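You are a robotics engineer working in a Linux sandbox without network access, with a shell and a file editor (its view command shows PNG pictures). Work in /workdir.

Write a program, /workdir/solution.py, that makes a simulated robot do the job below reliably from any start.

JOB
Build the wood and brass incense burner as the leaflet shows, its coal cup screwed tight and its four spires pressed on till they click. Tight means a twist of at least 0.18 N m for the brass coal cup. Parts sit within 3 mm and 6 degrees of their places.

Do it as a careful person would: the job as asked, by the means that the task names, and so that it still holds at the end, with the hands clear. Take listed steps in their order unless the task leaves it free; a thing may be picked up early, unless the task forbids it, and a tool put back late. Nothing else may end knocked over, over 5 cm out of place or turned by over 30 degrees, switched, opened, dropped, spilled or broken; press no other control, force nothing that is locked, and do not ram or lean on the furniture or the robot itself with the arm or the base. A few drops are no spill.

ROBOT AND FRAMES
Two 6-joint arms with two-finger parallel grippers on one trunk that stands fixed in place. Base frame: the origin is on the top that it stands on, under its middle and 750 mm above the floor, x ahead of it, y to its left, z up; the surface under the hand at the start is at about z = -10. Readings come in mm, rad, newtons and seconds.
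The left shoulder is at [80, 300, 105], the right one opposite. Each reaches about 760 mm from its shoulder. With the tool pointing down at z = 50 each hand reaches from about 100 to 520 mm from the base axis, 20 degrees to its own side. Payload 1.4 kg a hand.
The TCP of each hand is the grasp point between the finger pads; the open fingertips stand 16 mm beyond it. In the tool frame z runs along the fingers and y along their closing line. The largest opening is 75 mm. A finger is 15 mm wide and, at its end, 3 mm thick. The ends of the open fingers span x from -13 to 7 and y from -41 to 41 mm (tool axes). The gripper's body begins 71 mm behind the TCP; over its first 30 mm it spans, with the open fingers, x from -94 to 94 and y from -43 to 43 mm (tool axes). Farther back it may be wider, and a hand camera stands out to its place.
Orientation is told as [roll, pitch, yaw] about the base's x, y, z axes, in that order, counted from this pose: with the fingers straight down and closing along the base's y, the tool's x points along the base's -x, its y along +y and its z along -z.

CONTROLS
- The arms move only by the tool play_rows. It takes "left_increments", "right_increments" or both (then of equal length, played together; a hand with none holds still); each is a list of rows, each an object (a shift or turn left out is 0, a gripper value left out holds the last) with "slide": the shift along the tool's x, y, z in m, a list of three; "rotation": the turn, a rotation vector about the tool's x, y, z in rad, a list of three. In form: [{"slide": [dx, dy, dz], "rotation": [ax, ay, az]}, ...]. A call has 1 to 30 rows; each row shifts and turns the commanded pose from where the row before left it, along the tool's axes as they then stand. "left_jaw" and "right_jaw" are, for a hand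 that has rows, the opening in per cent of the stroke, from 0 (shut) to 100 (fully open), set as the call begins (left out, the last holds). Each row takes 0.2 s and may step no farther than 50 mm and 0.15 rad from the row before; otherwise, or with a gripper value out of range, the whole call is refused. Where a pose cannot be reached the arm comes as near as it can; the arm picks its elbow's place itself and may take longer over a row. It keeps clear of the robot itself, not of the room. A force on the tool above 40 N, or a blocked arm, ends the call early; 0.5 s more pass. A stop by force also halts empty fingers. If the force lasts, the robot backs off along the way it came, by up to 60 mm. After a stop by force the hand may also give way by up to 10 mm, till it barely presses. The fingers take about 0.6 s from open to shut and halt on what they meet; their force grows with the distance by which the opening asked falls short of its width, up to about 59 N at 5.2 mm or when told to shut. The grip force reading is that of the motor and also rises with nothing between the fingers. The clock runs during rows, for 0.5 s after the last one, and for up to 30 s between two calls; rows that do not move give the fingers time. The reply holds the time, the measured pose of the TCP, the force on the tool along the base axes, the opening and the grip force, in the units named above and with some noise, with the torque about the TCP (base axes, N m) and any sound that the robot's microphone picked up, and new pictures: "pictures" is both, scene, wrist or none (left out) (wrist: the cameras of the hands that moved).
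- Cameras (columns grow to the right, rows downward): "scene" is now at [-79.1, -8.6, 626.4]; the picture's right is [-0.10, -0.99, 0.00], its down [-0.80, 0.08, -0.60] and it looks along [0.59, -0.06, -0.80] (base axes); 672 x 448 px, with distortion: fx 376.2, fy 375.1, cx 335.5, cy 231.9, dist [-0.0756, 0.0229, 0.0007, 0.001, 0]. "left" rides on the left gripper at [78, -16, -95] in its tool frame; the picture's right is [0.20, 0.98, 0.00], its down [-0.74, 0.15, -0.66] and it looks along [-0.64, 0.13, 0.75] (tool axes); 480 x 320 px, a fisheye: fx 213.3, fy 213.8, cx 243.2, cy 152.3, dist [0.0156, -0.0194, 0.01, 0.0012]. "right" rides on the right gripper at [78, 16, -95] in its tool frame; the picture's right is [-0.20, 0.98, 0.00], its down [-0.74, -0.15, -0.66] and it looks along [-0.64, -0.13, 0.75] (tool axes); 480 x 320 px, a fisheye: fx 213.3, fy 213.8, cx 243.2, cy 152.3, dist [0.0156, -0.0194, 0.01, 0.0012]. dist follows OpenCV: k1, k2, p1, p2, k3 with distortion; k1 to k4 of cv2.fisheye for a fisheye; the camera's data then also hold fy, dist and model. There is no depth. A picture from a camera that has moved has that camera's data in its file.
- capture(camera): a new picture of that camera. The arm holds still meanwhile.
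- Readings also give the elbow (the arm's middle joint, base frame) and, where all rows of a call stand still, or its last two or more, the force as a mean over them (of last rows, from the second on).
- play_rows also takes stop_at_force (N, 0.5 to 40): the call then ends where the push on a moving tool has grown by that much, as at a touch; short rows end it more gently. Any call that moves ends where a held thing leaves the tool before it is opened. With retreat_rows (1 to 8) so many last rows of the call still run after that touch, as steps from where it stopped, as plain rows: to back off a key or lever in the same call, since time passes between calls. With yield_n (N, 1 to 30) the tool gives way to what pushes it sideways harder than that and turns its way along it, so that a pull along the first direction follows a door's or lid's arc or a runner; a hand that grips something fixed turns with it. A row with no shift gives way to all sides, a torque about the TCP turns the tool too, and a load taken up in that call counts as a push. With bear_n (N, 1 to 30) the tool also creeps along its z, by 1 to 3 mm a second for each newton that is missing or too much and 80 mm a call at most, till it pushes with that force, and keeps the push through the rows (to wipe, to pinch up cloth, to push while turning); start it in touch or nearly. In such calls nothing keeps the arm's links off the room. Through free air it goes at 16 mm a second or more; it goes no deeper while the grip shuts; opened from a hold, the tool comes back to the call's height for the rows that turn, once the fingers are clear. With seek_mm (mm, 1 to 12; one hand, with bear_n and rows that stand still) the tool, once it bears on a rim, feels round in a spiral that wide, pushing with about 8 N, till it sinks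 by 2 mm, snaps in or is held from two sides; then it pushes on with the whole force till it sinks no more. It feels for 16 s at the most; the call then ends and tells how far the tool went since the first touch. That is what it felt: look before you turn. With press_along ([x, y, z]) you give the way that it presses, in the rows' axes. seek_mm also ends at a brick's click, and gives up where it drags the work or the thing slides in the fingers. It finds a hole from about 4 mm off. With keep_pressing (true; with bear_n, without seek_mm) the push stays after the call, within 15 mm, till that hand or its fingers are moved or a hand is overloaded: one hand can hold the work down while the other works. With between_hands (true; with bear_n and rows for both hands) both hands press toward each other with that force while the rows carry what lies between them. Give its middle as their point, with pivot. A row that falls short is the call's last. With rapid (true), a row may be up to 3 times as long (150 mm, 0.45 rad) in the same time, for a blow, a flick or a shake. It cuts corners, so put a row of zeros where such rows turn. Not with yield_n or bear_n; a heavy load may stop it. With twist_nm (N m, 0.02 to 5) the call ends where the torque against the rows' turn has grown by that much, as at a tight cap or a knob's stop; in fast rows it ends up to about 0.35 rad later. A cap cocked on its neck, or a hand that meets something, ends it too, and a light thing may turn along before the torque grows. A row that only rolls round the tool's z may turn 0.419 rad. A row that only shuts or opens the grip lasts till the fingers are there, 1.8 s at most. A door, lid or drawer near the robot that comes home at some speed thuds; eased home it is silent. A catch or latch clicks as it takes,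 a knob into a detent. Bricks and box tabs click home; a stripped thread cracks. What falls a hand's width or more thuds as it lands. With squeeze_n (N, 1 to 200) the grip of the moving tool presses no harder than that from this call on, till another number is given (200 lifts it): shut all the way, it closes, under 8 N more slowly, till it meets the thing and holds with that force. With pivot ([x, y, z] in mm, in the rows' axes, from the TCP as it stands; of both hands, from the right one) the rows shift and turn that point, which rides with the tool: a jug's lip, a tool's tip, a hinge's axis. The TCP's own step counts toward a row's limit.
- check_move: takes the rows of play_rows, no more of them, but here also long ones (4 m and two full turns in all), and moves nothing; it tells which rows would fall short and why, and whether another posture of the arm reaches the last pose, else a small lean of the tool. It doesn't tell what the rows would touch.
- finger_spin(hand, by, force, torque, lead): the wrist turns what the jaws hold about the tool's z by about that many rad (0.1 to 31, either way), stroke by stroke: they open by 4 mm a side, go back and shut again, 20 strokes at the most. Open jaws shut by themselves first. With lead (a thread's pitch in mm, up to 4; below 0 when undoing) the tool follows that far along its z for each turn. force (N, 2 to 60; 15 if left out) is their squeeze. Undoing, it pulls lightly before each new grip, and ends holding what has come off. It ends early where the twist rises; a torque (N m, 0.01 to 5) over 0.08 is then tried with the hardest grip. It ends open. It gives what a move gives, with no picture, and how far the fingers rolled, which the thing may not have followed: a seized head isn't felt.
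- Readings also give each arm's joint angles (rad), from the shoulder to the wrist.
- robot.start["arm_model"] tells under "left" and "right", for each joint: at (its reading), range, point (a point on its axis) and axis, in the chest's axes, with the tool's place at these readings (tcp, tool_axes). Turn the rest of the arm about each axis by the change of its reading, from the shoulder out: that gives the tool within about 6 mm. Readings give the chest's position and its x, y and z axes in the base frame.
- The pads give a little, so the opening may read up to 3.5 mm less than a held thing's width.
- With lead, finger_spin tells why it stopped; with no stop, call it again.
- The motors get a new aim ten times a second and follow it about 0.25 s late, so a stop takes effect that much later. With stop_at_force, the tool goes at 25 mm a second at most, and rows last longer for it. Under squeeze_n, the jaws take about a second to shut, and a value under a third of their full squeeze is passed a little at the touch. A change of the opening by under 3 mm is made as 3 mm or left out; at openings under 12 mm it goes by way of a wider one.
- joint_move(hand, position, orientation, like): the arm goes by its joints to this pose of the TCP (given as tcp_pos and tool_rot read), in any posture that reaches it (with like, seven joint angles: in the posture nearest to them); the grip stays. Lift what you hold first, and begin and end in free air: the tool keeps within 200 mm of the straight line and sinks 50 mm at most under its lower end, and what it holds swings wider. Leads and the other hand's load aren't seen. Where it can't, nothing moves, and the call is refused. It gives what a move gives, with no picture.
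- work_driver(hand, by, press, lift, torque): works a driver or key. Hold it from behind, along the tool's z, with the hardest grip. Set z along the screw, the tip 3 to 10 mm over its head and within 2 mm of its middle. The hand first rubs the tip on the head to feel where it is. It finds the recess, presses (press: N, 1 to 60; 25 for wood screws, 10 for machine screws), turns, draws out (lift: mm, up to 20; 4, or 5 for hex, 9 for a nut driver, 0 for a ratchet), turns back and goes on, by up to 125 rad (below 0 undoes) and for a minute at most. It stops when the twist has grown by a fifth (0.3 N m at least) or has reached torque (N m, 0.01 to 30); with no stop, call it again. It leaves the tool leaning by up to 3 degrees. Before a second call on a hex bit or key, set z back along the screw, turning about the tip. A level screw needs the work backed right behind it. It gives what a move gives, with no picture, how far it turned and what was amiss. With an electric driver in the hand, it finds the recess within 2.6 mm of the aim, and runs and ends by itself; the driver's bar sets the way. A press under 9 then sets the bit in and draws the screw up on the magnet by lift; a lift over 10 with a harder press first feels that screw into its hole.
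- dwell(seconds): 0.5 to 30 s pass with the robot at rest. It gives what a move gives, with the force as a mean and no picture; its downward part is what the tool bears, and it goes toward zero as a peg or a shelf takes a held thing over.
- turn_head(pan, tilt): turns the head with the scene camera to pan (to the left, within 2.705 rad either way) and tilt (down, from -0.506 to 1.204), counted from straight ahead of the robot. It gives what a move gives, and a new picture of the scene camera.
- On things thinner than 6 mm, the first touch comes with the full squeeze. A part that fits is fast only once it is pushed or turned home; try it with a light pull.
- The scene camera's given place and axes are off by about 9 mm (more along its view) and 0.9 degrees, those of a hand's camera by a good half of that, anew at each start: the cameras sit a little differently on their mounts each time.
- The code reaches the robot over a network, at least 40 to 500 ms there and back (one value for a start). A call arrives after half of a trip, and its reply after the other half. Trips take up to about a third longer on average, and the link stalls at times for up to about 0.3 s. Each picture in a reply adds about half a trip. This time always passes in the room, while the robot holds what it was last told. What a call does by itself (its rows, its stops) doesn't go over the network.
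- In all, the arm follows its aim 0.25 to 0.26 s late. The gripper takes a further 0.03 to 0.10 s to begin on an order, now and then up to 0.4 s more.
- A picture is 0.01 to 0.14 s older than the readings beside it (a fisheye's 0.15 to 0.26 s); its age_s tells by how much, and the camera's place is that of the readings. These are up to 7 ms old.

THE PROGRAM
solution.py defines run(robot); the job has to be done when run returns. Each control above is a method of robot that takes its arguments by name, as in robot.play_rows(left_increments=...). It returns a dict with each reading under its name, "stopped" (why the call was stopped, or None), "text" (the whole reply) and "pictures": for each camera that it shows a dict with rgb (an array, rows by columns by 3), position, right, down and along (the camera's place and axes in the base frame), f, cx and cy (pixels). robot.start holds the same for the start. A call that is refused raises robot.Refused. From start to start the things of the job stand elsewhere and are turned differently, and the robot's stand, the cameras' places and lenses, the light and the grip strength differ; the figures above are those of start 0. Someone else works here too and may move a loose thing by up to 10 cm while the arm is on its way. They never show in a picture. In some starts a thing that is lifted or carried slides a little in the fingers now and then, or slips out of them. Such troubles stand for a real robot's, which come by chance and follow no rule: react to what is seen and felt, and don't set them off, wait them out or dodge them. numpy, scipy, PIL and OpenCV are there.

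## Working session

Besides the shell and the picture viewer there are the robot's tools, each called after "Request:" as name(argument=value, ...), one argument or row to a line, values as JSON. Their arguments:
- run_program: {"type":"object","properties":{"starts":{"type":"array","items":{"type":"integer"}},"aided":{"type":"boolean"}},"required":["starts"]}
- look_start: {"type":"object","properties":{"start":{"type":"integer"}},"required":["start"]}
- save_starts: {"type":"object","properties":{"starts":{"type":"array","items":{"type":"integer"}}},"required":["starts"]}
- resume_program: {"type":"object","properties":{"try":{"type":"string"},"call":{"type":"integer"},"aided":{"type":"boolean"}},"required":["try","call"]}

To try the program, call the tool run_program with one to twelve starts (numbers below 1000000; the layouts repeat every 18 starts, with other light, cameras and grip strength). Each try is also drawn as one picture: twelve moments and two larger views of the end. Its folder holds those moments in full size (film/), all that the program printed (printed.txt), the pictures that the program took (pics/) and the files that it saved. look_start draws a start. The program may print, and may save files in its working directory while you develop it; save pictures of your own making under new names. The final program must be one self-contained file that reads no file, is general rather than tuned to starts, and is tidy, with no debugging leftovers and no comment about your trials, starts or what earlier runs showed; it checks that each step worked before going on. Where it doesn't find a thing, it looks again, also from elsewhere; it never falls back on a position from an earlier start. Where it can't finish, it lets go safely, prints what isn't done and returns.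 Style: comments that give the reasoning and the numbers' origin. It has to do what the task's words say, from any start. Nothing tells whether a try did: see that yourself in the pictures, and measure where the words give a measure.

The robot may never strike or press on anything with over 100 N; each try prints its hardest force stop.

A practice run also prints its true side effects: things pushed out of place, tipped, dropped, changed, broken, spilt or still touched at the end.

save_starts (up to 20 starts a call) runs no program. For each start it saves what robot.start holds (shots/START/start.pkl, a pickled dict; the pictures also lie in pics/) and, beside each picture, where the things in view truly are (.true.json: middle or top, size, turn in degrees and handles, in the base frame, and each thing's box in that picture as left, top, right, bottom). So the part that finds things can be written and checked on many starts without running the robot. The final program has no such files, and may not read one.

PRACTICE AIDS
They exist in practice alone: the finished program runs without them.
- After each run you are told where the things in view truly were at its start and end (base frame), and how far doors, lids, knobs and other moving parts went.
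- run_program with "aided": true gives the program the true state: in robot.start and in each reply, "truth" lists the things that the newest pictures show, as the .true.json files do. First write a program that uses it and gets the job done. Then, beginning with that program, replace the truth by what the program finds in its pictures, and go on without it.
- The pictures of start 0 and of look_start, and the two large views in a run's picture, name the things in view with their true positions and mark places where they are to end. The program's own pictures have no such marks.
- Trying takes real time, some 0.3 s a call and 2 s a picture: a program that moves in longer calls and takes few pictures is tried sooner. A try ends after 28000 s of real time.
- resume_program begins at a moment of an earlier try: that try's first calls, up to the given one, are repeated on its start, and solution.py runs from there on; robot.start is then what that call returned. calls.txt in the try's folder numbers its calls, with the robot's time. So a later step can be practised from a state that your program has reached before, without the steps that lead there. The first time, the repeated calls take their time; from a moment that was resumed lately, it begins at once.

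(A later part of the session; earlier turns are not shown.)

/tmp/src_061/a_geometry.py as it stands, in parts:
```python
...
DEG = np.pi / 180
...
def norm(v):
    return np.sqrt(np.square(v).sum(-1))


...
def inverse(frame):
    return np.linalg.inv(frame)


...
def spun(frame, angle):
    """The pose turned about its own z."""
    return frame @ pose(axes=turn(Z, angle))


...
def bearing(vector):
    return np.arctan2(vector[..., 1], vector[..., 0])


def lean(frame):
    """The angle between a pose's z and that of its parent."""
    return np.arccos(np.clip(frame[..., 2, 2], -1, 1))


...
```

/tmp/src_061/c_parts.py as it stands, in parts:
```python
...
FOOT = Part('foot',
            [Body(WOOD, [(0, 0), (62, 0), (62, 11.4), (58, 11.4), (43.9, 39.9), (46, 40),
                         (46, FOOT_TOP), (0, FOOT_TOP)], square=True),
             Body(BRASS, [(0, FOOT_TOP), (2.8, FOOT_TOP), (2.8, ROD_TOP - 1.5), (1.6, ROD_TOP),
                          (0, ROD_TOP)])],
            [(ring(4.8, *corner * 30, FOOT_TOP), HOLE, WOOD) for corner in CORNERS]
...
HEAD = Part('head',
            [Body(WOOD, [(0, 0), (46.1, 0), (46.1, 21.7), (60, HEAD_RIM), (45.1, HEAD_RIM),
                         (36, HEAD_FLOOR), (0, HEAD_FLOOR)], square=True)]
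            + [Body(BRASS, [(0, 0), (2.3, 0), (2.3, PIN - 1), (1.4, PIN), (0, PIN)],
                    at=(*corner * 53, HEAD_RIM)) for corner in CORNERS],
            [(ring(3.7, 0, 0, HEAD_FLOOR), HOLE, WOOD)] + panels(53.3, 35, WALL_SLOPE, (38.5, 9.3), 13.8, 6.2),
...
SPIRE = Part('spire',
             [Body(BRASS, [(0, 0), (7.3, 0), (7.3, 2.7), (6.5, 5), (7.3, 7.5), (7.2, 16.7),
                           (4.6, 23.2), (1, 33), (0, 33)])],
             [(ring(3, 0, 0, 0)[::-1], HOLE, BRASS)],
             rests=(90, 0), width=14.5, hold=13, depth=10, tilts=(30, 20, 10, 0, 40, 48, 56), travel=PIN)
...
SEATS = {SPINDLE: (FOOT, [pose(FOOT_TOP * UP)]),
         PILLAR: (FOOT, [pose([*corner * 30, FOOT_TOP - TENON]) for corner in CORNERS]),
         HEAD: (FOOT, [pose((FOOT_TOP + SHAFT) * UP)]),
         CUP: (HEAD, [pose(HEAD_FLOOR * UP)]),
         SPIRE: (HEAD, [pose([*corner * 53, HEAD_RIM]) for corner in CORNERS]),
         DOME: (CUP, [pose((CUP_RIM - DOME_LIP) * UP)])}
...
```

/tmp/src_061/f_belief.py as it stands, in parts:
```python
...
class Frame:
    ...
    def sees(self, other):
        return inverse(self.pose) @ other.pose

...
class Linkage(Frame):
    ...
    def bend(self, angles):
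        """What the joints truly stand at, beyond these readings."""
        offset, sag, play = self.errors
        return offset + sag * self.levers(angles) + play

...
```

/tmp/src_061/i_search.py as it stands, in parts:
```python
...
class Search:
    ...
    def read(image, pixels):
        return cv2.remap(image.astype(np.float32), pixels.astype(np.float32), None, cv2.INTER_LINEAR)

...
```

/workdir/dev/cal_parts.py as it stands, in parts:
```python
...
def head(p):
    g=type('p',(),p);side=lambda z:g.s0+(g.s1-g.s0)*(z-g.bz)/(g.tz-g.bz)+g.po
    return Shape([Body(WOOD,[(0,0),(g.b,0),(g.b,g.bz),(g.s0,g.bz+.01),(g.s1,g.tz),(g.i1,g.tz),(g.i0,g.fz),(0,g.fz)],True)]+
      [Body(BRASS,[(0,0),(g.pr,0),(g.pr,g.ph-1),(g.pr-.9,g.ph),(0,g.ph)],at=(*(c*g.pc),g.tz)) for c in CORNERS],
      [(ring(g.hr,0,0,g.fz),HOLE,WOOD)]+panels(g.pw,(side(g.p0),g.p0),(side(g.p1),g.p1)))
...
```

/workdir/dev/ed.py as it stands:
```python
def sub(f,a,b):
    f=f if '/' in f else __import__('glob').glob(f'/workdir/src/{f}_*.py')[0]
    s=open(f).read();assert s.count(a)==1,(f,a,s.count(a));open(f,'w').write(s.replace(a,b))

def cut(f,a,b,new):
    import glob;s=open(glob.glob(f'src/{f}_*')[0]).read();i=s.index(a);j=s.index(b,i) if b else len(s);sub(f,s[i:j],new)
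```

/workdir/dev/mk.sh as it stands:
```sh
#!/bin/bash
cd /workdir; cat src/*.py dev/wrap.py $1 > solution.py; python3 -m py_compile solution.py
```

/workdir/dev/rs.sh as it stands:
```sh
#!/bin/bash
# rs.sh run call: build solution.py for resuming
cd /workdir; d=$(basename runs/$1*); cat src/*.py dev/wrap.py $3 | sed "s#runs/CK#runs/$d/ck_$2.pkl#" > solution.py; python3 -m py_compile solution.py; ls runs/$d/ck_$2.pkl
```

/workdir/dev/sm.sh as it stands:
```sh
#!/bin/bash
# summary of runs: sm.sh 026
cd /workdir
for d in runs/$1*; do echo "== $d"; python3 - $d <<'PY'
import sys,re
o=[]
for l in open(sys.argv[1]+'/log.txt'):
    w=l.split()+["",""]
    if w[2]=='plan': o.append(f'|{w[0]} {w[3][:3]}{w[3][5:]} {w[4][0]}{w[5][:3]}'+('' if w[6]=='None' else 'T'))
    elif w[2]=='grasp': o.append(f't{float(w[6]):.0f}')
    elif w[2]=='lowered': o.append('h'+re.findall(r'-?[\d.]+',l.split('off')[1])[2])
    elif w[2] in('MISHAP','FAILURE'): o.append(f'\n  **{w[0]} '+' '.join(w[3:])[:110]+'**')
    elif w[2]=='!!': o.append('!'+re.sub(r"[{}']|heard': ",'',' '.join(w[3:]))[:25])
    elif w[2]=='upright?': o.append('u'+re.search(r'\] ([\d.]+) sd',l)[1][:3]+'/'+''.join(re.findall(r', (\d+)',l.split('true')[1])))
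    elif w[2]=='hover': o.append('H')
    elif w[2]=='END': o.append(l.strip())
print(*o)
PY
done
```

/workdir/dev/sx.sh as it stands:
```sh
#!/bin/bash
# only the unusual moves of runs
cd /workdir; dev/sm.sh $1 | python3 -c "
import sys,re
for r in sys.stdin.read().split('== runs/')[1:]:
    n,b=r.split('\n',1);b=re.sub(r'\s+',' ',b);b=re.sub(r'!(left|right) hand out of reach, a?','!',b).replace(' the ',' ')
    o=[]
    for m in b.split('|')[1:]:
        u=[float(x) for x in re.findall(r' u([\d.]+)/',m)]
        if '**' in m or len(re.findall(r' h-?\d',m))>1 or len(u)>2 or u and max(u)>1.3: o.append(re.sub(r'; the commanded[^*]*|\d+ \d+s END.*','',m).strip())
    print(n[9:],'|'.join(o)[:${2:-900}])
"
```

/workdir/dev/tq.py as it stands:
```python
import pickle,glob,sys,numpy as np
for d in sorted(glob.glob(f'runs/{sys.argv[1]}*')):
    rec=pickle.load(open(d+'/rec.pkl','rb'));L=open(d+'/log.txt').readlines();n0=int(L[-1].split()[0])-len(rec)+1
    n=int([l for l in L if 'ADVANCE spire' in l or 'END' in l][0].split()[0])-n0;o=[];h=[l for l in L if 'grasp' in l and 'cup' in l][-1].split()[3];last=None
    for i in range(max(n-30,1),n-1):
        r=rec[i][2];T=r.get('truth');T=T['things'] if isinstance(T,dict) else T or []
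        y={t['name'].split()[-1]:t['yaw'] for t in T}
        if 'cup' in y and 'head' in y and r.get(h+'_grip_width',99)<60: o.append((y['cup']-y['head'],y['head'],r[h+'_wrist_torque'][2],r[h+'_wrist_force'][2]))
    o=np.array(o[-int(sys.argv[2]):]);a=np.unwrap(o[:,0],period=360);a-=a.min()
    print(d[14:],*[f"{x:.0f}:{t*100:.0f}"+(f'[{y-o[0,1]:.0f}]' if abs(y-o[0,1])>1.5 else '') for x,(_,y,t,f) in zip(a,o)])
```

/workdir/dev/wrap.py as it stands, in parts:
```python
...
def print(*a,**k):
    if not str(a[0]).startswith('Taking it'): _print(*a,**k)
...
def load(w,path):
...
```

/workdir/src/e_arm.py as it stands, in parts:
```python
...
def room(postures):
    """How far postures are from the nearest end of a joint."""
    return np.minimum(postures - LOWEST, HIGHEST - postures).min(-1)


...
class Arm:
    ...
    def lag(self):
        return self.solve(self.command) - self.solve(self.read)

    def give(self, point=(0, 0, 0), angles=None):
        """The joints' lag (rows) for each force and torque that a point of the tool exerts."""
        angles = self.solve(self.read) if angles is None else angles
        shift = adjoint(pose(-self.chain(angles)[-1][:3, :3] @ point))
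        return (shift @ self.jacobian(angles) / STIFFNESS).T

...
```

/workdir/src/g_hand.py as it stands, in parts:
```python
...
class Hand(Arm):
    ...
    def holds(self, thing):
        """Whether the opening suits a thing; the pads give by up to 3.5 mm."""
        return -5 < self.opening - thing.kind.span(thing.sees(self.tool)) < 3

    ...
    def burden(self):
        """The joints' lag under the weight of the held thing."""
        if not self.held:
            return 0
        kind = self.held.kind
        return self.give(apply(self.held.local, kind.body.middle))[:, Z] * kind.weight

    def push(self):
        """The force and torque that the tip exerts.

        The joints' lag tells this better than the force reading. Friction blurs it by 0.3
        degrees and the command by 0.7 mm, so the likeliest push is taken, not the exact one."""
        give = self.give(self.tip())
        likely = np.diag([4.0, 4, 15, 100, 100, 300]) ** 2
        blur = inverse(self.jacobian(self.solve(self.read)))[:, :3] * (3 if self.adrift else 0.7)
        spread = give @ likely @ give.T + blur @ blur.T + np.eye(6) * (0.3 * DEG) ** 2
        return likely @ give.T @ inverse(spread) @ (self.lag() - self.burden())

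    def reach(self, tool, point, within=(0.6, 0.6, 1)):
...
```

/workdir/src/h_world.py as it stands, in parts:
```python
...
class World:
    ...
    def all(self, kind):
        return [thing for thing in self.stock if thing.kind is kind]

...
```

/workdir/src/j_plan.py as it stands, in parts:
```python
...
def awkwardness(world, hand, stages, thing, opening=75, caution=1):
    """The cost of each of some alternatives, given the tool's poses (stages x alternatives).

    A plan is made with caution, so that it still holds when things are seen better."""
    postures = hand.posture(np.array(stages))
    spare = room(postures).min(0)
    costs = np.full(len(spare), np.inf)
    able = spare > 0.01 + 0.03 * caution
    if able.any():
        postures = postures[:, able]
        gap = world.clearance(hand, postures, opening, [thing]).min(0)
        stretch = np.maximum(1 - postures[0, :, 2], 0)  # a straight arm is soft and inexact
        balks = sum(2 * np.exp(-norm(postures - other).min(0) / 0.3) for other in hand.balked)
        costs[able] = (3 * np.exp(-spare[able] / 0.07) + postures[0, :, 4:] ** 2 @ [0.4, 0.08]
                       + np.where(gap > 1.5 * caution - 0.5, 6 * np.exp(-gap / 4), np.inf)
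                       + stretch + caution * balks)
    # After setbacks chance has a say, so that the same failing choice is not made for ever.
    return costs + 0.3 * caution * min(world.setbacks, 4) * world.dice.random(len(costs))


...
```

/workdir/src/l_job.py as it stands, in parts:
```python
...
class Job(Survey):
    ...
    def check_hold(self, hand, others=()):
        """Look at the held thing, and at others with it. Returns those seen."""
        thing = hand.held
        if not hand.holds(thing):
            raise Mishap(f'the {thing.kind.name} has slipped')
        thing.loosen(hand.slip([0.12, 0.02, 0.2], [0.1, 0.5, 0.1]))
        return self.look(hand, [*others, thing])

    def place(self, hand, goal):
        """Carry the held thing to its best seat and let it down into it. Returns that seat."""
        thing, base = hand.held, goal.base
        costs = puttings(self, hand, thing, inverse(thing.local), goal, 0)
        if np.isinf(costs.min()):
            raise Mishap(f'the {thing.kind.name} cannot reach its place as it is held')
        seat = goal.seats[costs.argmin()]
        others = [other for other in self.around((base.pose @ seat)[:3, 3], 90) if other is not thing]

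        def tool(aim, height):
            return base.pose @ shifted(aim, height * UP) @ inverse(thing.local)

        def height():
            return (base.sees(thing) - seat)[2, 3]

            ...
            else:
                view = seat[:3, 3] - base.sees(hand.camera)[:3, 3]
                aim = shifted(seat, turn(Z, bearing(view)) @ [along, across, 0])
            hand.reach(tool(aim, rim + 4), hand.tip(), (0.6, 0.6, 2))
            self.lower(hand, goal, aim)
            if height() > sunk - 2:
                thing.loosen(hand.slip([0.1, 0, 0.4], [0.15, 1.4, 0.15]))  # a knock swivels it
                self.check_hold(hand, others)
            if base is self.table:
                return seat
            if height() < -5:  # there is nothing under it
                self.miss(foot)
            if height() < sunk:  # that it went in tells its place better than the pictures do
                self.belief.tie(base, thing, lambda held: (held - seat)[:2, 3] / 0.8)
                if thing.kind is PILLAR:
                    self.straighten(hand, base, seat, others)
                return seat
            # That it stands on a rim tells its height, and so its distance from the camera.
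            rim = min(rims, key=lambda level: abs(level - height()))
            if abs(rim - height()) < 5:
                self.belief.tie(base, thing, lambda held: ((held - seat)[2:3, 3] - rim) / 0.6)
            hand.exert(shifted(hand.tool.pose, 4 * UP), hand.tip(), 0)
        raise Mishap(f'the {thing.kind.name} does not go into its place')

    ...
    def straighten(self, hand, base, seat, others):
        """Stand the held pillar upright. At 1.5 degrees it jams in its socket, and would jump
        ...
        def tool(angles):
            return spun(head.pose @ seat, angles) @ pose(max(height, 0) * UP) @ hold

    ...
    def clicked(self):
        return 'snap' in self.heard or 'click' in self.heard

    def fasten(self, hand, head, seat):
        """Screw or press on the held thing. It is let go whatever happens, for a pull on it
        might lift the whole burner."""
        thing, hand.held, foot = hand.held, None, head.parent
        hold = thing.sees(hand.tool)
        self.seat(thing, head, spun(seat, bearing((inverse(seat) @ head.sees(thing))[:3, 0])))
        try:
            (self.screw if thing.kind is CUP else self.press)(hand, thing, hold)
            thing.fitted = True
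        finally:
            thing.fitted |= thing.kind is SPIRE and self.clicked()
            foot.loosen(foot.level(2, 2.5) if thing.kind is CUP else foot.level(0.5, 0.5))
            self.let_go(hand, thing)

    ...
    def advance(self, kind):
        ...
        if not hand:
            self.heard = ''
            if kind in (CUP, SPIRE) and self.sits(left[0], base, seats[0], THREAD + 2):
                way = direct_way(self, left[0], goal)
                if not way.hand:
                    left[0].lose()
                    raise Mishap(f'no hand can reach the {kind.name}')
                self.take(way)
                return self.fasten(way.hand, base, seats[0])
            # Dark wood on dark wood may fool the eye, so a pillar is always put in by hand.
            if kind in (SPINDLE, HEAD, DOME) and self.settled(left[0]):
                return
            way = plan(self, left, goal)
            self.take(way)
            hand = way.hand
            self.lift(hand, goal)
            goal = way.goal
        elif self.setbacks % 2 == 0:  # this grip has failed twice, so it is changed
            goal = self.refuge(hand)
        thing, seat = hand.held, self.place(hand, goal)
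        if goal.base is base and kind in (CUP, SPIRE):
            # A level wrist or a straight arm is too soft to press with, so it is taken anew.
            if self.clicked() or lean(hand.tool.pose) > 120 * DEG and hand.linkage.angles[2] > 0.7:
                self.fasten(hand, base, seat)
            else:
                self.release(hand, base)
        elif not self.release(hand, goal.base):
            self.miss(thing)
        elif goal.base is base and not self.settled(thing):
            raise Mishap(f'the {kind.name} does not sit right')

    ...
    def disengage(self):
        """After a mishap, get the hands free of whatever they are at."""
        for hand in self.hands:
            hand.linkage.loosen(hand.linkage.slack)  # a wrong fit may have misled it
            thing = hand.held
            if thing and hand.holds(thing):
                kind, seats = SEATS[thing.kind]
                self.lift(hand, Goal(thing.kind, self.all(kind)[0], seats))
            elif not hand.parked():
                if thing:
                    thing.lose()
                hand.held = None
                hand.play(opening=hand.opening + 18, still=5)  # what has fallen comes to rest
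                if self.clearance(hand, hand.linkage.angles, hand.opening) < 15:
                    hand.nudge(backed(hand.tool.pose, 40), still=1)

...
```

```bash
cd /workdir && python3 - <<'E'
exec(open('dev/ed.py').read())
sub('g',"""        return likely @ give.T @ inverse(spread) @ (self.lag() - self.burden())
""","""        push = likely @ give.T @ inverse(spread) @ (self.lag() - self.burden())
        # A joint at its stop hides its share, but the upward reading is never 5 N too high.
        push[Z] = min(push[Z], 5 - self.load[Z])
        return push
""")
sub('j',"""    spare = room(postures).min(0)
""","""    # The joints' true stops lie 0.035 rad beyond the ends that the robot keeps its readings to.
    spare = np.minimum(room(postures), room(postures + hand.linkage.bend(postures)) + 0.02).min(0)
""")
sub('l',"if height() < -5:  # there","if height() < -5 and not self.clicked():  # there")
cut('l',"    def fasten(self","        try:\n            (self.screw",'''    def fasten(self, hand):
        """Screw or press on the held thing. It is let go whatever happens, for a pull on it
        might lift the whole burner."""
        (head,), (foot,), thing, hand.held = self.all(HEAD), self.all(FOOT), hand.held, None
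        hold, place = thing.sees(hand.tool), head.sees(thing)
        seat = min(SEATS[thing.kind][1], key=lambda seat: norm((place - seat)[:3, 3]))
        self.seat(thing, head, spun(seat, bearing(place[:3, 0])))
        thing.slack *= 0
''')
sub('l',"return self.fasten(way.hand, base, seats[0])","return self.fasten(way.hand)")
sub('l',"                self.fasten(hand, base, seat)\n","                self.fasten(hand)\n")
sub('l',"        thing, seat = hand.held, self.place(hand, goal)\n","        thing = hand.held\n        self.place(hand, goal)\n")
sub('l',"lean(hand.tool.pose) > 120 * DEG and","lean(hand.tool.pose) > 128 * DEG and")
sub('l',"""            if thing and hand.holds(thing):
                kind, seats""","""            if thing and thing.kind is SPIRE and self.clicked():
                self.fasten(hand)
            elif thing and hand.holds(thing):
                kind, seats""")
sub('l','''let it down into it. Returns that seat."""''','''let it down into it."""''')
sub('l',"""            if base is self.table:
                return seat
""","""            if base is self.table:
                return
""")
sub('l',"""                    self.straighten(hand, base, seat, others)
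                return seat
""","""                    self.straighten(hand, base, seat, others)
                return
""")
E
python3 -c "
import pickle;s=pickle.load(open('runs/064_start98/start.pkl','rb'));print(s['arm_model']['right']['range'])"; dev/rs.sh 064_start98 797
```

```text
[[-2.58309, 3.01942], [-1.53589, 2.05949], [0.0, 0.0], [0.03491, 3.05433], [-1.53589, 1.53589], [0.03491, 3.10669], [-2.05949, 2.05949]]
runs/064_start98/ck_797.pkl
```

Request:
resume_program(
  try="064_start98",
  call=797,
  aided=true,
)

```text
start 98: the program ran to its end; ended at 1414 s after 129 calls; force stops 0; side effects: none; picture: runs/065_start98/film.png
truly, at the start (base frame, mm): incense burner foot middle [432.0, -159.0, 73.0], turned -6.0 degrees; turned pillar middle [237.0, -7.0, 50.0], turned -90.0 degrees; turned pillar middle [237.0, -59.0, 50.0], turned -90.0 degrees; turned pillar middle [185.0, -7.0, 50.0], turned -90.0 degrees; turned pillar middle [185.0, -59.0, 50.0], turned -90.0 degrees; red middle spindle middle [277.0, -251.0, 30.0], turned -93.0 degrees; incense burner head middle [306.0, -515.0, 26.0], turned -102.0 degrees; pierced brass dome middle [432.0, -298.0, 23.0], turned 141.0 degrees; brass coal cup middle [184.0, -357.0, 25.0], turned 91.0 degrees; brass corner spire middle [310.0, 211.0, 6.0], turned -80.0 degrees; brass corner spire middle [308.0, -33.0, 6.0], turned -35.0 degrees; brass corner spire middle [251.0, 101.0, 6.0], turned -78.0 degrees; brass corner spire middle [299.0, 273.0, 6.0], turned 18.0 degrees; leaflet middle [653.0, -120.0, 131.0], turned -94.0 degrees; pillar holder middle [211.0, -33.0, 8.0], turned -90.0 degrees; tin of brass polish middle [672.0, -587.0, 12.0], turned -81.0 degrees
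truly, at the end (base frame, mm): incense burner foot middle [413.0, -159.0, 73.0], turned -25.0 degrees; turned pillar middle [373.0, -173.0, 84.0], turned -102.0 degrees; turned pillar middle [399.0, -119.0, 84.0], turned -84.0 degrees; red middle spindle middle [413.0, -159.0, 84.0], turned -72.0 degrees; incense burner head middle [413.0, -159.0, 144.0], turned -27.0 degrees; pierced brass dome middle [414.0, -158.0, 210.0], turned 129.0 degrees; brass coal cup middle [413.0, -159.0, 165.0], turned 47.0 degrees; brass corner spire middle [484.0, -136.0, 180.0], turned 106.0 degrees; brass corner spire middle [436.0, -230.0, 180.0], turned -154.0 degrees; brass corner spire middle [343.0, -182.0, 180.0], turned 139.0 degrees; brass corner spire middle [390.0, -89.0, 180.0], turned 124.0 degrees
BUILT
```

```bash
cd /workdir && dev/sm.sh 065; dev/mk.sh
```

```text
== runs/065_start98
|797 spi3 r6.1T t103 h0.3 |827 spi3 r2.2 t91 h0.7 t30 !snap   |890 dom r0.4 t45 h-0.6 926 1414s END cpu 22.13
```

Request:
run_program(
  starts=[104,105,106,107,108,109,110,111,112,113,114,115],
  aided=true,
)

```text
start 104: the program ran to its end; ended at 1258 s after 732 calls; force stops 0; side effects: none; picture: runs/066_start104/film.png
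truly, at the start (base frame, mm): incense burner foot middle [399.0, 91.0, 66.0], turned 2.0 degrees; turned pillar middle [250.0, 219.0, 43.0], turned -97.0 degrees; turned pillar middle [243.0, 168.0, 43.0], turned -97.0 degrees; turned pillar middle [198.0, 226.0, 43.0], turned -97.0 degrees; turned pillar middle [192.0, 174.0, 43.0], turned -97.0 degrees; red middle spindle middle [394.0, -47.0, 23.0], turned 172.0 degrees; incense burner head middle [260.0, -188.0, 19.0], turned 93.0 degrees; pierced brass dome middle [191.0, 12.0, 16.0], turned -178.0 degrees; brass coal cup middle [125.0, -199.0, 18.0], turned -115.0 degrees; brass corner spire middle [290.0, 59.0, -1.0], turned 104.0 degrees; brass corner spire middle [411.0, 246.0, -1.0], turned 90.0 degrees; brass corner spire middle [404.0, 379.0, -1.0], turned 145.0 degrees; brass corner spire middle [111.0, 181.0, -1.0], turned -123.0 degrees; pillar holder middle [221.0, 197.0, 1.0], turned -97.0 degrees; leaflet middle [638.0, 177.0, 124.0], turned -99.0 degrees; tin of brass polish middle [660.0, -398.0, 5.0], turned -81.0 degrees
truly, at the end (base frame, mm): incense burner foot middle [396.0, 93.0, 66.0], turned 0.0 degrees; turned pillar middle [366.0, 63.0, 77.0], turned -106.0 degrees; turned pillar middle [367.0, 123.0, 77.0], turned -136.0 degrees; red middle spindle middle [396.0, 93.0, 77.0], turned -175.0 degrees; incense burner head middle [396.0, 93.0, 137.0], turned 88.0 degrees; pierced brass dome middle [396.0, 92.0, 203.0], turned -150.0 degrees; brass coal cup middle [396.0, 93.0, 158.0], turned -88.0 degrees; brass corner spire middle [447.0, 39.0, 173.0], turned -109.0 degrees; brass corner spire middle [345.0, 147.0, 173.0], turned 131.0 degrees; brass corner spire middle [342.0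, 42.0, 173.0], turned -166.0 degrees; brass corner spire middle [450.0, 144.0, 173.0], turned -180.0 degrees
BUILT

start 105: the program ran to its end; ended at 1452 s after 817 calls; force stops 0; side effects: none; picture: runs/066_start105/film.png
truly, at the start (base frame, mm): incense burner foot middle [340.0, -177.0, 68.0], turned -87.0 degrees; turned pillar middle [128.0, 131.0, 44.0], turned -64.0 degrees; turned pillar middle [151.0, 84.0, 44.0], turned -64.0 degrees; turned pillar middle [82.0, 108.0, 44.0], turned -64.0 degrees; turned pillar middle [104.0, 61.0, 44.0], turned -64.0 degrees; red middle spindle middle [155.0, -13.0, 24.0], turned -138.0 degrees; incense burner head middle [271.0, 38.0, 20.0], turned 173.0 degrees; pierced brass dome middle [275.0, -338.0, 17.0], turned 1.0 degrees; brass coal cup middle [194.0, -160.0, 19.0], turned 91.0 degrees; brass corner spire middle [161.0, 219.0, 0.0], turned 136.0 degrees; brass corner spire middle [214.0, 306.0, 0.0], turned 131.0 degrees; brass corner spire middle [339.0, 188.0, 0.0], turned -35.0 degrees; brass corner spire middle [403.0, 208.0, 0.0], turned 30.0 degrees; leaflet middle [582.0, 152.0, 125.0], turned -94.0 degrees; tin of brass polish middle [616.0, -429.0, 6.0], turned -77.0 degrees; pillar holder middle [116.0, 96.0, 2.0], turned -64.0 degrees
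truly, at the end (base frame, mm): incense burner foot middle [338.0, -172.0, 68.0], turned -92.0 degrees; turned pillar middle [367.0, -204.0, 78.0], turned 163.0 degrees; turned pillar middle [307.0, -201.0, 78.0], turned -92.0 degrees; turned pillar middle [309.0, -141.0, 78.0], turned -47.0 degrees; red middle spindle middle [337.0, -172.0, 78.0], turned 171.0 degrees; incense burner head middle [338.0, -172.0, 138.0], turned 177.0 degrees; pierced brass dome middle [337.0, -172.0, 204.0], turned 58.0 degrees; brass coal cup middle [338.0, -172.0, 159.0], turned 58.0 degrees; brass corner spire middle [283.0, -222.0, 175.0], turned 122.0 degrees; brass corner spire middle [393.0, -122.0, 175.0], turned 134.0 degrees; brass corner spire middle [388.0, -227.0, 175.0], turned 87.0 degrees; brass corner spire middle [288.0, -117.0, 175.0], turned 116.0 degrees
BUILT

start 106: the program ran to its end; ended at 1111 s after 687 calls; force stops 0; side effects: none; picture: runs/066_start106/film.png
truly, at the start (base frame, mm): incense burner foot middle [212.0, -26.0, 72.0], turned 105.0 degrees; turned pillar middle [293.0, 155.0, 48.0], turned -96.0 degrees; turned pillar middle [288.0, 103.0, 48.0], turned -96.0 degrees; turned pillar middle [242.0, 161.0, 48.0], turned -96.0 degrees; turned pillar middle [236.0, 109.0, 48.0], turned -96.0 degrees; red middle spindle middle [486.0, 29.0, 28.0], turned 23.0 degrees; incense burner head middle [365.0, -227.0, 24.0], turned -172.0 degrees; pierced brass dome middle [372.0, -86.0, 21.0], turned -49.0 degrees; brass coal cup middle [498.0, -182.0, 23.0], turned -129.0 degrees; brass corner spire middle [301.0, 307.0, 4.0], turned -144.0 degrees; brass corner spire middle [396.0, 99.0, 4.0], turned 118.0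 degrees; brass corner spire middle [271.0, 400.0, 4.0], turned -114.0 degrees; brass corner spire middle [450.0, 100.0, 4.0], turned -150.0 degrees; pillar holder middle [265.0, 132.0, 6.0], turned -96.0 degrees; tin of brass polish middle [664.0, -529.0, 10.0], turned -83.0 degrees; leaflet middle [676.0, 13.0, 129.0], turned -94.0 degrees
truly, at the end (base frame, mm): incense burner foot middle [213.0, -28.0, 72.0], turned 104.0 degrees; turned pillar middle [176.0, -6.0, 82.0], turned -92.0 degrees; turned pillar middle [190.0, -65.0, 82.0], turned -107.0 degrees; turned pillar middle [234.0, 8.0, 82.0], turned -121.0 degrees; incense burner head middle [213.0, -29.0, 142.0], turned -167.0 degrees; pierced brass dome middle [213.0, -28.0, 208.0], turned -36.0 degrees; brass coal cup middle [213.0, -28.0, 163.0], turned -161.0 degrees; brass corner spire middle [252.0, 35.0, 179.0], turned 139.0 degrees; brass corner spire middle [174.0, -92.0, 179.0], turned -123.0 degrees; brass corner spire middle [149.0, 10.0, 179.0], turned 148.0 degrees; brass corner spire middle [276.0, -68.0, 179.0], turned -82.0 degrees
BUILT

start 107: the program ran to its end; ended at 1181 s after 695 calls; force stops 0; side effects: none; picture: runs/066_start107/film.png
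truly, at the start (base frame, mm): incense burner foot middle [297.0, -208.0, 68.0], turned -71.0 degrees; turned pillar middle [238.0, 104.0, 44.0], turned -83.0 degrees; turned pillar middle [245.0, 52.0, 44.0], turned -83.0 degrees; turned pillar middle [186.0, 97.0, 44.0], turned -83.0 degrees; turned pillar middle [193.0, 46.0, 44.0], turned -83.0 degrees; red middle spindle middle [454.0, -124.0, 24.0], turned -35.0 degrees; incense burner head middle [382.0, -391.0, 20.0], turned -68.0 degrees; pierced brass dome middle [107.0, -117.0, 17.0], turned 35.0 degrees; brass coal cup middle [155.0, -542.0, 19.0], turned -77.0 degrees; brass corner spire middle [461.0, 73.0, 0.0], turned 91.0 degrees; brass corner spire middle [246.0, -54.0, 0.0], turned -131.0 degrees; brass corner spire middle [151.0, -41.0, 0.0], turned 79.0 degrees; brass corner spire middle [337.0, -73.0, 0.0], turned -13.0 degrees; pillar holder middle [215.0, 75.0, 2.0], turned -83.0 degrees; leaflet middle [600.0, -7.0, 125.0], turned -88.0 degrees; tin of brass polish middle [593.0, -599.0, 6.0], turned -80.0 degrees
truly, at the end (base frame, mm): incense burner foot middle [296.0, -208.0, 68.0], turned -71.0 degrees; turned pillar middle [315.0, -171.0, 78.0], turned -87.0 degrees; turned pillar middle [277.0, -247.0, 78.0], turned -102.0 degrees; turned pillar middle [258.0, -190.0, 78.0], turned -162.0 degrees; incense burner head middle [296.0, -208.0, 138.0], turned 18.0 degrees; pierced brass dome middle [296.0, -208.0, 204.0], turned -67.0 degrees; brass coal cup middle [296.0, -208.0, 159.0], turned -32.0 degrees; brass corner spire middle [230.0, -175.0, 175.0], turned 168.0 degrees; brass corner spire middle [362.0, -242.0, 175.0], turned 114.0 degrees; brass corner spire middle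 [330.0, -142.0, 175.0], turned -178.0 degrees; brass corner spire middle [262.0, -275.0, 175.0], turned 166.0 degrees
BUILT

start 108: the program ran to its end; ended at 1097 s after 761 calls; force stops 0; side effects: none; picture: runs/066_start108/film.png
truly, at the start (base frame, mm): incense burner foot middle [413.0, -102.0, 71.0], turned -170.0 degrees; turned pillar middle [277.0, 87.0, 48.0], turned -111.0 degrees; turned pillar middle [258.0, 39.0, 48.0], turned -111.0 degrees; turned pillar middle [229.0, 106.0, 48.0], turned -111.0 degrees; turned pillar middle [210.0, 58.0, 48.0], turned -111.0 degrees; red middle spindle middle [366.0, 84.0, 28.0], turned -139.0 degrees; incense burner head middle [461.0, -376.0, 24.0], turned 179.0 degrees; pierced brass dome middle [296.0, -210.0, 21.0], turned -116.0 degrees; brass coal cup middle [469.0, -571.0, 23.0], turned -158.0 degrees; brass corner spire middle [430.0, 195.0, 3.0], turned 36.0 degrees; brass corner spire middle [381.0, 141.0, 3.0], turned -1.0 degrees; brass corner spire middle [352.0, 25.0, 3.0], turned 36.0 degrees; brass corner spire middle [261.0, -52.0, 3.0], turned -51.0 degrees; pillar holder middle [244.0, 73.0, 6.0], turned -111.0 degrees; leaflet middle [639.0, -33.0, 128.0], turned -94.0 degrees; tin of brass polish middle [703.0, -534.0, 10.0], turned -75.0 degrees
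truly, at the end (base frame, mm): incense burner foot middle [413.0, -100.0, 71.0], turned -172.0 degrees; turned pillar middle [439.0, -67.0, 82.0], turned -128.0 degrees; turned pillar middle [380.0, -74.0, 82.0], turned -98.0 degrees; turned pillar middle [446.0, -126.0, 82.0], turned 157.0 degrees; turned pillar middle [387.0, -134.0, 82.0], turned -128.0 degrees; red middle spindle middle [413.0, -101.0, 82.0], turned 176.0 degrees; incense burner head middle [413.0, -100.0, 142.0], turned -84.0 degrees; pierced brass dome middle [413.0, -100.0, 208.0], turned -95.0 degrees; brass coal cup middle [413.0, -100.0, 163.0], turned -154.0 degrees; brass corner spire middle [355.0, -54.0, 178.0], turned 121.0 degrees; brass corner spire middle [471.0, -147.0, 178.0], turned 97.0 degrees; brass corner spire middle [460.0, -42.0, 178.0], turned 125.0 degrees; brass corner spire middle [367.0, -158.0, 178.0], turned 141.0 degrees
BUILT

start 109: the program ran to its end; ended at 1179 s after 768 calls; force stops 0; side effects: none; picture: runs/066_start109/film.png
truly, at the start (base frame, mm): incense burner foot middle [307.0, -35.0, 67.0], turned 91.0 degrees; turned pillar middle [306.0, 137.0, 44.0], turned -78.0 degrees; turned pillar middle [317.0, 86.0, 44.0], turned -78.0 degrees; turned pillar middle [255.0, 126.0, 44.0], turned -78.0 degrees; turned pillar middle [266.0, 75.0, 44.0], turned -78.0 degrees; red middle spindle middle [104.0, 71.0, 24.0], turned 111.0 degrees; incense burner head middle [442.0, -320.0, 20.0], turned -3.0 degrees; pierced brass dome middle [493.0, -525.0, 17.0], turned -141.0 degrees; brass coal cup middle [266.0, -187.0, 19.0], turned -79.0 degrees; brass corner spire middle [454.0, -11.0, 0.0], turned 112.0 degrees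; brass corner spire middle [445.0, 286.0, 0.0], turned 168.0 degrees; brass corner spire middle [412.0, 60.0, 0.0], turned 70.0 degrees; brass corner spire middle [476.0, 75.0, 0.0], turned 28.0 degrees; leaflet middle [625.0, 195.0, 125.0], turned -90.0 degrees; pillar holder middle [286.0, 106.0, 2.0], turned -78.0 degrees; tin of brass polish middle [723.0, -473.0, 6.0], turned -75.0 degrees
truly, at the end (base frame, mm): incense burner foot middle [308.0, -35.0, 67.0], turned 88.0 degrees; turned pillar middle [277.0, -64.0, 78.0], turned -78.0 degrees; turned pillar middle [337.0, -66.0, 78.0], turned -78.0 degrees; turned pillar middle [280.0, -3.0, 78.0], turned -78.0 degrees; turned pillar middle [339.0, -6.0, 78.0], turned -122.0 degrees; red middle spindle middle [308.0, -35.0, 78.0], turned 65.0 degrees; incense burner head middle [308.0, -35.0, 138.0], turned -3.0 degrees; pierced brass dome middle [309.0, -35.0, 204.0], turned -68.0 degrees; brass coal cup middle [308.0, -35.0, 159.0], turned -108.0 degrees; brass corner spire middle [253.0, -85.0, 174.0], turned 177.0 degrees; brass corner spire middle [259.0, 20.0, 174.0], turned 177.0 degrees; brass corner spire middle [358.0, -90.0, 174.0], turned 119.0 degrees; brass corner spire middle [363.0, 15.0, 174.0], turned 132.0 degrees
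BUILT

start 110: the program ran to its end; ended at 1288 s after 602 calls; force stops 0; side effects: none; picture: runs/066_start110/film.png
truly, at the start (base frame, mm): incense burner foot middle [428.0, -143.0, 68.0], turned 141.0 degrees; turned pillar middle [362.0, 153.0, 45.0], turned -120.0 degrees; turned pillar middle [336.0, 108.0, 45.0], turned -120.0 degrees; turned pillar middle [317.0, 179.0, 45.0], turned -120.0 degrees; turned pillar middle [291.0, 134.0, 45.0], turned -120.0 degrees; red middle spindle middle [429.0, 222.0, 25.0], turned 26.0 degrees; incense burner head middle [223.0, -119.0, 21.0], turned -140.0 degrees; pierced brass dome middle [355.0, -340.0, 18.0], turned 133.0 degrees; brass coal cup middle [496.0, -365.0, 20.0], turned 179.0 degrees; brass corner spire middle [116.0, 221.0, 0.0], turned -45.0 degrees; brass corner spire middle [182.0, 229.0, 0.0], turned -96.0 degrees; brass corner spire middle [309.0, 40.0, 0.0], turned 145.0 degrees; brass corner spire middle [207.0, 99.0, 0.0], turned 38.0 degrees; pillar holder middle [327.0, 144.0, 3.0], turned -120.0 degrees; leaflet middle [599.0, 186.0, 125.0], turned -90.0 degrees; tin of brass polish middle [705.0, -492.0, 7.0], turned -77.0 degrees
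truly, at the end (base frame, mm): incense burner foot middle [428.0, -140.0, 68.0], turned 141.0 degrees; turned pillar middle [469.0, -136.0, 79.0], turned 93.0 degrees; turned pillar middle [432.0, -183.0, 79.0], turned -93.0 degrees; turned pillar middle [423.0, -97.0, 79.0], turned -174.0 degrees; turned pillar middle [433.0, -116.0, 56.0], turned 80.0 degrees; red middle spindle middle [428.0, -140.0, 79.0], turned -26.0 degrees; incense burner head middle [223.0, -119.0, 21.0], turned -140.0 degrees; pierced brass dome middle [355.0, -340.0, 18.0], turned 133.0 degrees; brass coal cup middle [496.0, -365.0, 20.0], turned 179.0 degrees; brass corner spire middle [116.0, 221.0, 0.0], turned -45.0 degrees; brass corner spire middle [182.0, 229.0, 0.0], turned -96.0 degrees; brass corner spire middle [309.0, 40.0, 0.0], turned 145.0 degrees; brass corner spire middle [207.0, 99.0, 0.0], turned 38.0 degrees
FAILURE too many moves have failed

start 111: the program ran to its end; ended at 1138 s after 759 calls; force stops 0; side effects: none; picture: runs/066_start111/film.png
truly, at the start (base frame, mm): incense burner foot middle [400.0, -187.0, 68.0], turned -49.0 degrees; turned pillar middle [319.0, 62.0, 45.0], turned -94.0 degrees; turned pillar middle [315.0, 10.0, 45.0], turned -94.0 degrees; turned pillar middle [267.0, 65.0, 45.0], turned -94.0 degrees; turned pillar middle [263.0, 13.0, 45.0], turned -94.0 degrees; red middle spindle middle [319.0, 199.0, 25.0], turned 106.0 degrees; incense burner head middle [420.0, -475.0, 21.0], turned -151.0 degrees; pierced brass dome middle [229.0, -454.0, 18.0], turned 36.0 degrees; brass coal cup middle [472.0, -336.0, 20.0], turned 154.0 degrees; brass corner spire middle [166.0, -53.0, 0.0], turned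 111.0 degrees; brass corner spire middle [261.0, 263.0, 0.0], turned 152.0 degrees; brass corner spire middle [199.0, 52.0, 0.0], turned -92.0 degrees; brass corner spire middle [380.0, 114.0, 0.0], turned 7.0 degrees; leaflet middle [552.0, 135.0, 125.0], turned -90.0 degrees; pillar holder middle [291.0, 37.0, 3.0], turned -94.0 degrees; tin of brass polish middle [667.0, -586.0, 7.0], turned -81.0 degrees
truly, at the end (base frame, mm): incense burner foot middle [400.0, -188.0, 68.0], turned -50.0 degrees; turned pillar middle [443.0, -192.0, 79.0], turned -156.0 degrees; turned pillar middle [405.0, -146.0, 79.0], turned -51.0 degrees; turned pillar middle [396.0, -230.0, 79.0], turned -96.0 degrees; turned pillar middle [358.0, -184.0, 79.0], turned -156.0 degrees; red middle spindle middle [400.0, -188.0, 79.0], turned 71.0 degrees; incense burner head middle [401.0, -188.0, 139.0], turned -141.0 degrees; pierced brass dome middle [400.0, -188.0, 205.0], turned 120.0 degrees; brass coal cup middle [400.0, -188.0, 160.0], turned 42.0 degrees; brass corner spire middle [393.0, -262.0, 175.0], turned -175.0 degrees; brass corner spire middle [474.0, -196.0, 175.0], turned 125.0 degrees; brass corner spire middle [409.0, -114.0, 175.0], turned 130.0 degrees; brass corner spire middle [327.0, -180.0, 175.0], turned 128.0 degrees
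BUILT

start 112: the program ran to its end; ended at 1163 s after 716 calls; force stops 0; side effects: none; picture: runs/066_start112/film.png
truly, at the start (base frame, mm): incense burner foot middle [284.0, -118.0, 72.0], turned 11.0 degrees; turned pillar middle [373.0, 164.0, 48.0], turned -90.0 degrees; turned pillar middle [373.0, 112.0, 48.0], turned -90.0 degrees; turned pillar middle [321.0, 164.0, 48.0], turned -90.0 degrees; turned pillar middle [321.0, 112.0, 48.0], turned -90.0 degrees; red middle spindle middle [359.0, 292.0, 28.0], turned -28.0 degrees; incense burner head middle [249.0, -399.0, 24.0], turned -147.0 degrees; pierced brass dome middle [513.0, -202.0, 21.0], turned 109.0 degrees; brass coal cup middle [522.0, -103.0, 23.0], turned 49.0 degrees; brass corner spire middle [335.0, -11.0, 4.0], turned -158.0 degrees; brass corner spire middle [323.0, 239.0, 4.0], turned 90.0 degrees; brass corner spire middle [158.0, 38.0, 4.0], turned 113.0 degrees; brass corner spire middle [310.0, 316.0, 4.0], turned 32.0 degrees; pillar holder middle [347.0, 138.0, 6.0], turned -90.0 degrees; leaflet middle [597.0, 206.0, 129.0], turned -107.0 degrees; tin of brass polish middle [647.0, -496.0, 10.0], turned -84.0 degrees
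truly, at the end (base frame, mm): incense burner foot middle [286.0, -120.0, 72.0], turned 11.0 degrees; turned pillar middle [251.0, -96.0, 82.0], turned -94.0 degrees; turned pillar middle [261.0, -155.0, 82.0], turned -109.0 degrees; incense burner head middle [286.0, -120.0, 142.0], turned 10.0 degrees; pierced brass dome middle [513.0, -202.0, 21.0], turned 109.0 degrees; brass coal cup middle [286.0, -120.0, 163.0], turned -17.0 degrees; brass corner spire middle [335.0, -11.0, 4.0], turned -158.0 degrees; brass corner spire middle [323.0, 239.0, 4.0], turned 90.0 degrees; brass corner spire middle [225.0, -77.0, 179.0], turned -128.0 degrees; brass corner spire middle [310.0, 316.0, 4.0], turned 32.0 degrees
FAILURE too many moves have failed

start 113: the program ran to its end; ended at 1089 s after 667 calls; force stops 0; side effects: none; picture: runs/066_start113/film.png
truly, at the start (base frame, mm): incense burner foot middle [258.0, -16.0, 74.0], turned -129.0 degrees; turned pillar middle [176.0, 188.0, 51.0], turned -66.0 degrees; turned pillar middle [197.0, 140.0, 51.0], turned -66.0 degrees; turned pillar middle [128.0, 166.0, 51.0], turned -66.0 degrees; turned pillar middle [149.0, 119.0, 51.0], turned -66.0 degrees; red middle spindle middle [201.0, 333.0, 31.0], turned 23.0 degrees; incense burner head middle [295.0, -239.0, 27.0], turned 13.0 degrees; pierced brass dome middle [456.0, -235.0, 24.0], turned 36.0 degrees; brass coal cup middle [131.0, -207.0, 26.0], turned 21.0 degrees; brass corner spire middle [484.0, 114.0, 7.0], turned -160.0 degrees; brass corner spire middle [433.0, 121.0, 7.0], turned 14.0 degrees; brass corner spire middle [456.0, 264.0, 7.0], turned -47.0 degrees; leaflet middle [629.0, 157.0, 132.0], turned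 -91.0 degrees; pillar holder middle [162.0, 153.0, 9.0], turned -66.0 degrees; tin of brass polish middle [663.0, -396.0, 13.0], turned -77.0 degrees
truly, at the end (base frame, mm): incense burner foot middle [257.0, -12.0, 74.0], turned -132.0 degrees; turned pillar middle [299.0, -10.0, 85.0], turned -148.0 degrees; turned pillar middle [258.0, -54.0, 85.0], turned -103.0 degrees; turned pillar middle [214.0, -13.0, 85.0], turned -178.0 degrees; turned pillar middle [255.0, 31.0, 85.0], turned -88.0 degrees; incense burner head middle [257.0, -12.0, 145.0], turned 136.0 degrees; pierced brass dome middle [256.0, -12.0, 211.0], turned 83.0 degrees; brass coal cup middle [257.0, -12.0, 166.0], turned 8.0 degrees; brass corner spire middle [258.0, -86.0, 181.0], turned -88.0 degrees; brass corner spire middle [331.0, -10.0, 181.0], turned 121.0 degrees; brass corner spire middle [255.0, 63.0, 181.0], turned 139.0 degrees; brass corner spire middle [182.0, -13.0, 181.0], turned 123.0 degrees
BUILT

start 114: the program ran to its end; ended at 1276 s after 829 calls; force stops 0; side effects: none; picture: runs/066_start114/film.png
truly, at the start (base frame, mm): incense burner foot middle [202.0, -214.0, 72.0], turned 9.0 degrees; turned pillar middle [285.0, -26.0, 49.0], turned -126.0 degrees; turned pillar middle [255.0, -68.0, 49.0], turned -126.0 degrees; turned pillar middle [243.0, 5.0, 49.0], turned -126.0 degrees; turned pillar middle [213.0, -37.0, 49.0], turned -126.0 degrees; red middle spindle middle [244.0, 178.0, 29.0], turned 57.0 degrees; incense burner head middle [219.0, -447.0, 25.0], turned 48.0 degrees; pierced brass dome middle [388.0, -369.0, 22.0], turned 91.0 degrees; brass coal cup middle [378.0, -598.0, 24.0], turned -150.0 degrees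; brass corner spire middle [395.0, 8.0, 5.0], turned -96.0 degrees; brass corner spire middle [351.0, -289.0, 5.0], turned 31.0 degrees; brass corner spire middle [365.0, -193.0, 5.0], turned 103.0 degrees; brass corner spire middle [52.0, 80.0, 5.0], turned -15.0 degrees; pillar holder middle [249.0, -31.0, 7.0], turned -126.0 degrees; leaflet middle [654.0, -87.0, 130.0], turned -100.0 degrees; spindle middle [436.0, 728.0, 46.0], turned -93.0 degrees
truly, at the end (base frame, mm): incense burner foot middle [201.0, -205.0, 72.0], turned -13.0 degrees; turned pillar middle [223.0, -242.0, 83.0], turned 151.0 degrees; turned pillar middle [165.0, -227.0, 83.0], turned -134.0 degrees; turned pillar middle [179.0, -170.0, 83.0], turned -134.0 degrees; incense burner head middle [200.0, -206.0, 143.0], turned 166.0 degrees; pierced brass dome middle [201.0, -205.0, 209.0], turned 134.0 degrees; brass coal cup middle [201.0, -205.0, 164.0], turned -169.0 degrees; brass corner spire middle [162.0, -142.0, 179.0], turned 99.0 degrees; brass corner spire middle [238.0, -270.0, 179.0], turned 26.0 degrees; brass corner spire middle [137.0, -244.0, 179.0], turned 109.0 degrees; brass corner spire middle [264.0, -168.0, 179.0], turned -103.0 degrees
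BUILT

start 115: the program ran to its end; ended at 1580 s after 1060 calls; force stops 0; side effects: none; picture: runs/066_start115/film.png
truly, at the start (base frame, mm): incense burner foot middle [309.0, -425.0, 70.0], turned -23.0 degrees; turned pillar middle [241.0, 85.0, 47.0], turned -63.0 degrees; turned pillar middle [264.0, 38.0, 47.0], turned -63.0 degrees; turned pillar middle [195.0, 61.0, 47.0], turned -63.0 degrees; turned pillar middle [218.0, 15.0, 47.0], turned -63.0 degrees; red middle spindle middle [154.0, -85.0, 27.0], turned -151.0 degrees; incense burner head middle [304.0, -158.0, 23.0], turned 137.0 degrees; pierced brass dome middle [48.0, -482.0, 20.0], turned -51.0 degrees; brass coal cup middle [135.0, -183.0, 22.0], turned 142.0 degrees; brass corner spire middle [400.0, 98.0, 2.0], turned 31.0 degrees; brass corner spire middle [60.0, -108.0, 2.0], turned -82.0 degrees; brass corner spire middle [345.0, 90.0, 2.0], turned 77.0 degrees; brass corner spire middle [71.0, 46.0, 2.0], turned -79.0 degrees; leaflet middle [569.0, -118.0, 127.0], turned -92.0 degrees; pillar holder middle [229.0, 50.0, 5.0], turned -63.0 degrees; tin of brass polish middle [563.0, -580.0, 9.0], turned -78.0 degrees
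truly, at the end (base frame, mm): incense burner foot middle [310.0, -426.0, 70.0], turned -24.0 degrees; turned pillar middle [350.0, -411.0, 81.0], turned -115.0 degrees; turned pillar middle [270.0, -440.0, 81.0], turned -145.0 degrees; turned pillar middle [295.0, -386.0, 81.0], turned 169.0 degrees; red middle spindle middle [310.0, -425.0, 81.0], turned 134.0 degrees; incense burner head middle [310.0, -426.0, 141.0], turned 65.0 degrees; pierced brass dome middle [310.0, -425.0, 207.0], turned 57.0 degrees; brass coal cup middle [310.0, -426.0, 162.0], turned 30.0 degrees; brass corner spire middle [335.0, -496.0, 177.0], turned 81.0 degrees; brass corner spire middle [240.0, -450.0, 177.0], turned 116.0 degrees; brass corner spire middle [285.0, -356.0, 177.0], turned 108.0 degrees; brass corner spire middle [380.0, -401.0, 177.0], turned 171.0 degrees
BUILT
```

```bash
cd /workdir; dev/sx.sh 066; python3 dev/tq.py 066 9
```

```text
104 482 spi0 l2.6 **486 spire needs another grip **
105 660 spi1 r5.7T **667 spire needs another grip **|669 spi1 l2.1 **675 spire needs another grip **
106 
107 
108 62 pil1 r1.0 t24 h10.9 h0.6 u0.2/1 H H
109 60 pil3 l0.1 t24 h10.3 h0.8 u0.2/0
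110 109 pil3 r0.5 t24 h11.6 h0.2 u0.0/1|156 pil0 l0.4 t32 h1.5 u0.3/2 **187 pillar is not where it was **|191 pil0 l0.6 **200 pillar is not where it was ** H H|212 pil1 l0.6 t32 h13.6 h-0.8 u0.2/3 H|262 pil0 l1.7 **267 pillar needs another grip ** H H H H H H H H H H H H H|394 pil2 r1.1 **396 there is no clear way for right arm **|397 pil2 r1.2 !!!**401 right arm stopped: row 1 (row 1: arm would meet robot's body; short by 27.0 mm and 0.07 rad) **|404 pil2 l3.0 ! ! ! **411 left arm stopped: row 1 (row 1: arm would meet robot's body; short by 31.0 mm and 0.07 rad) **|414 pil2 r3.2 **421 pillar is not where it was ** H ! ! ! **433 left arm stopped: row 1 (row 1: arm would meet robot's body; short by 32.0 mm and 0.0 rad) ** H H H H H H H H|489 pil2 r1.0 **493 pillar is not where it was ** H ! ! ! **505 left arm stopped: row 1 (row 1: arm would meet other arm; short by 11.0 mm and 0.0 rad) ** H 
111 615 spi0 l5.5T **622 spire is not where it was **|653 spi0 r2.4 t77 h6.9 h1.8 t30 !snap
112 444 spi3 l1.2 **454 left hand met something on its way **|456 spi0 l1.6 **464 left hand met something on its way **|466 spi2 r1.8 t90 h-1.5 t30 **530 spire does not click ** t30 **555 spire does not click ** t30 **579 spire does not click ** t30 !snap|603 spi3 l1.2 **611 left hand met something on its way **|613 spi3 l1.4 **621 left hand met something on its way **|623 spi3 l1.7 **631 left hand met something on its way **|633 spi3 l1.5 **641 left hand met something on its way **|643 spi3 l1.8 **651 left hand met something on its way **|653 spi3 l1.9 **661 left hand met something on its way **|663 spi0 l1.7 **671 left hand met something on its way **|673 spi0 l1.5 **681 left hand met something on its way **|683 spi3 l1.4 **691 left hand met something on its way **|693 spi3 l2.1 **701 left hand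 met something on its way **|703 spi0 l2.1 **711 left hand met something on its way ** **713 too 
113 
114 23 spi l0.6 t40 h66.4 h-0.6|249 cup r2.1 t38 h4.1 !**452 right arm stopped: row 1 (row 1: arm would meet robot's body; short by 2.0 mm and 0.087 rad) ** t48|719 spi3 l2.2 **729 spire is not where it was **
115 160 pil2 r0.1 t24 h11.2 h0.5 u0.6/0 u0.0/0|241 cup l4.5T **247 coal cup is not where it was ** H|259 cup r5.9 **263 coal cup is not where it was ** H|465 spi3 l1.2 t90 h6.1 h8. h3.|610 spi1 l1.8 t90 h5.9 h7.7 h1.9 t30 !snap|847 spi2 r1.9 t64 h7.6 h8.3 h8.5 h7. h9.1 h9.2 h9. h2.3 t30 !snap
104 31:7 26:15 9:41 10:23 7:49 4:64[-2] 0:96[-2] 0:-8[-2] 1:-12[-2]
105 25:15 11:55[357] 9:63[356] 9:1[356] 9:2[356] 9:23[356] 5:59[356] 1:70[356] 0:16[356]
106 21:26 17:24 14:32 10:22 10:22 8:60 5:59 0:65 1:0
107 13:36 9:43 8:9 8:-5 8:-5 8:60 4:66 0:58 0:-9
108 31:33 27:18 23:21 17:47 13:33 8:32 3:58 0:65[-2] 0:5[-2]
109 21:9 18:35 19:-2 19:1 14:28 9:35 5:43 1:83 0:-2Traceback (most recent call last):
  File "/workdir/dev/tq.py", line 4, in <module>
    n=int([l for l in L if 'ADVANCE spire' in l or 'END' in l][0].split()[0])-n0;o=[];h=[l for l in L if 'grasp' in l and 'cup' in l][-1].split()[3];last=None
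                                                                                        ~~~~~~~~~~~~~~~~~~~~~~~~~~~~~~~~~~~~~~~~~~~~~^^^^
IndexError: list index out of range
```

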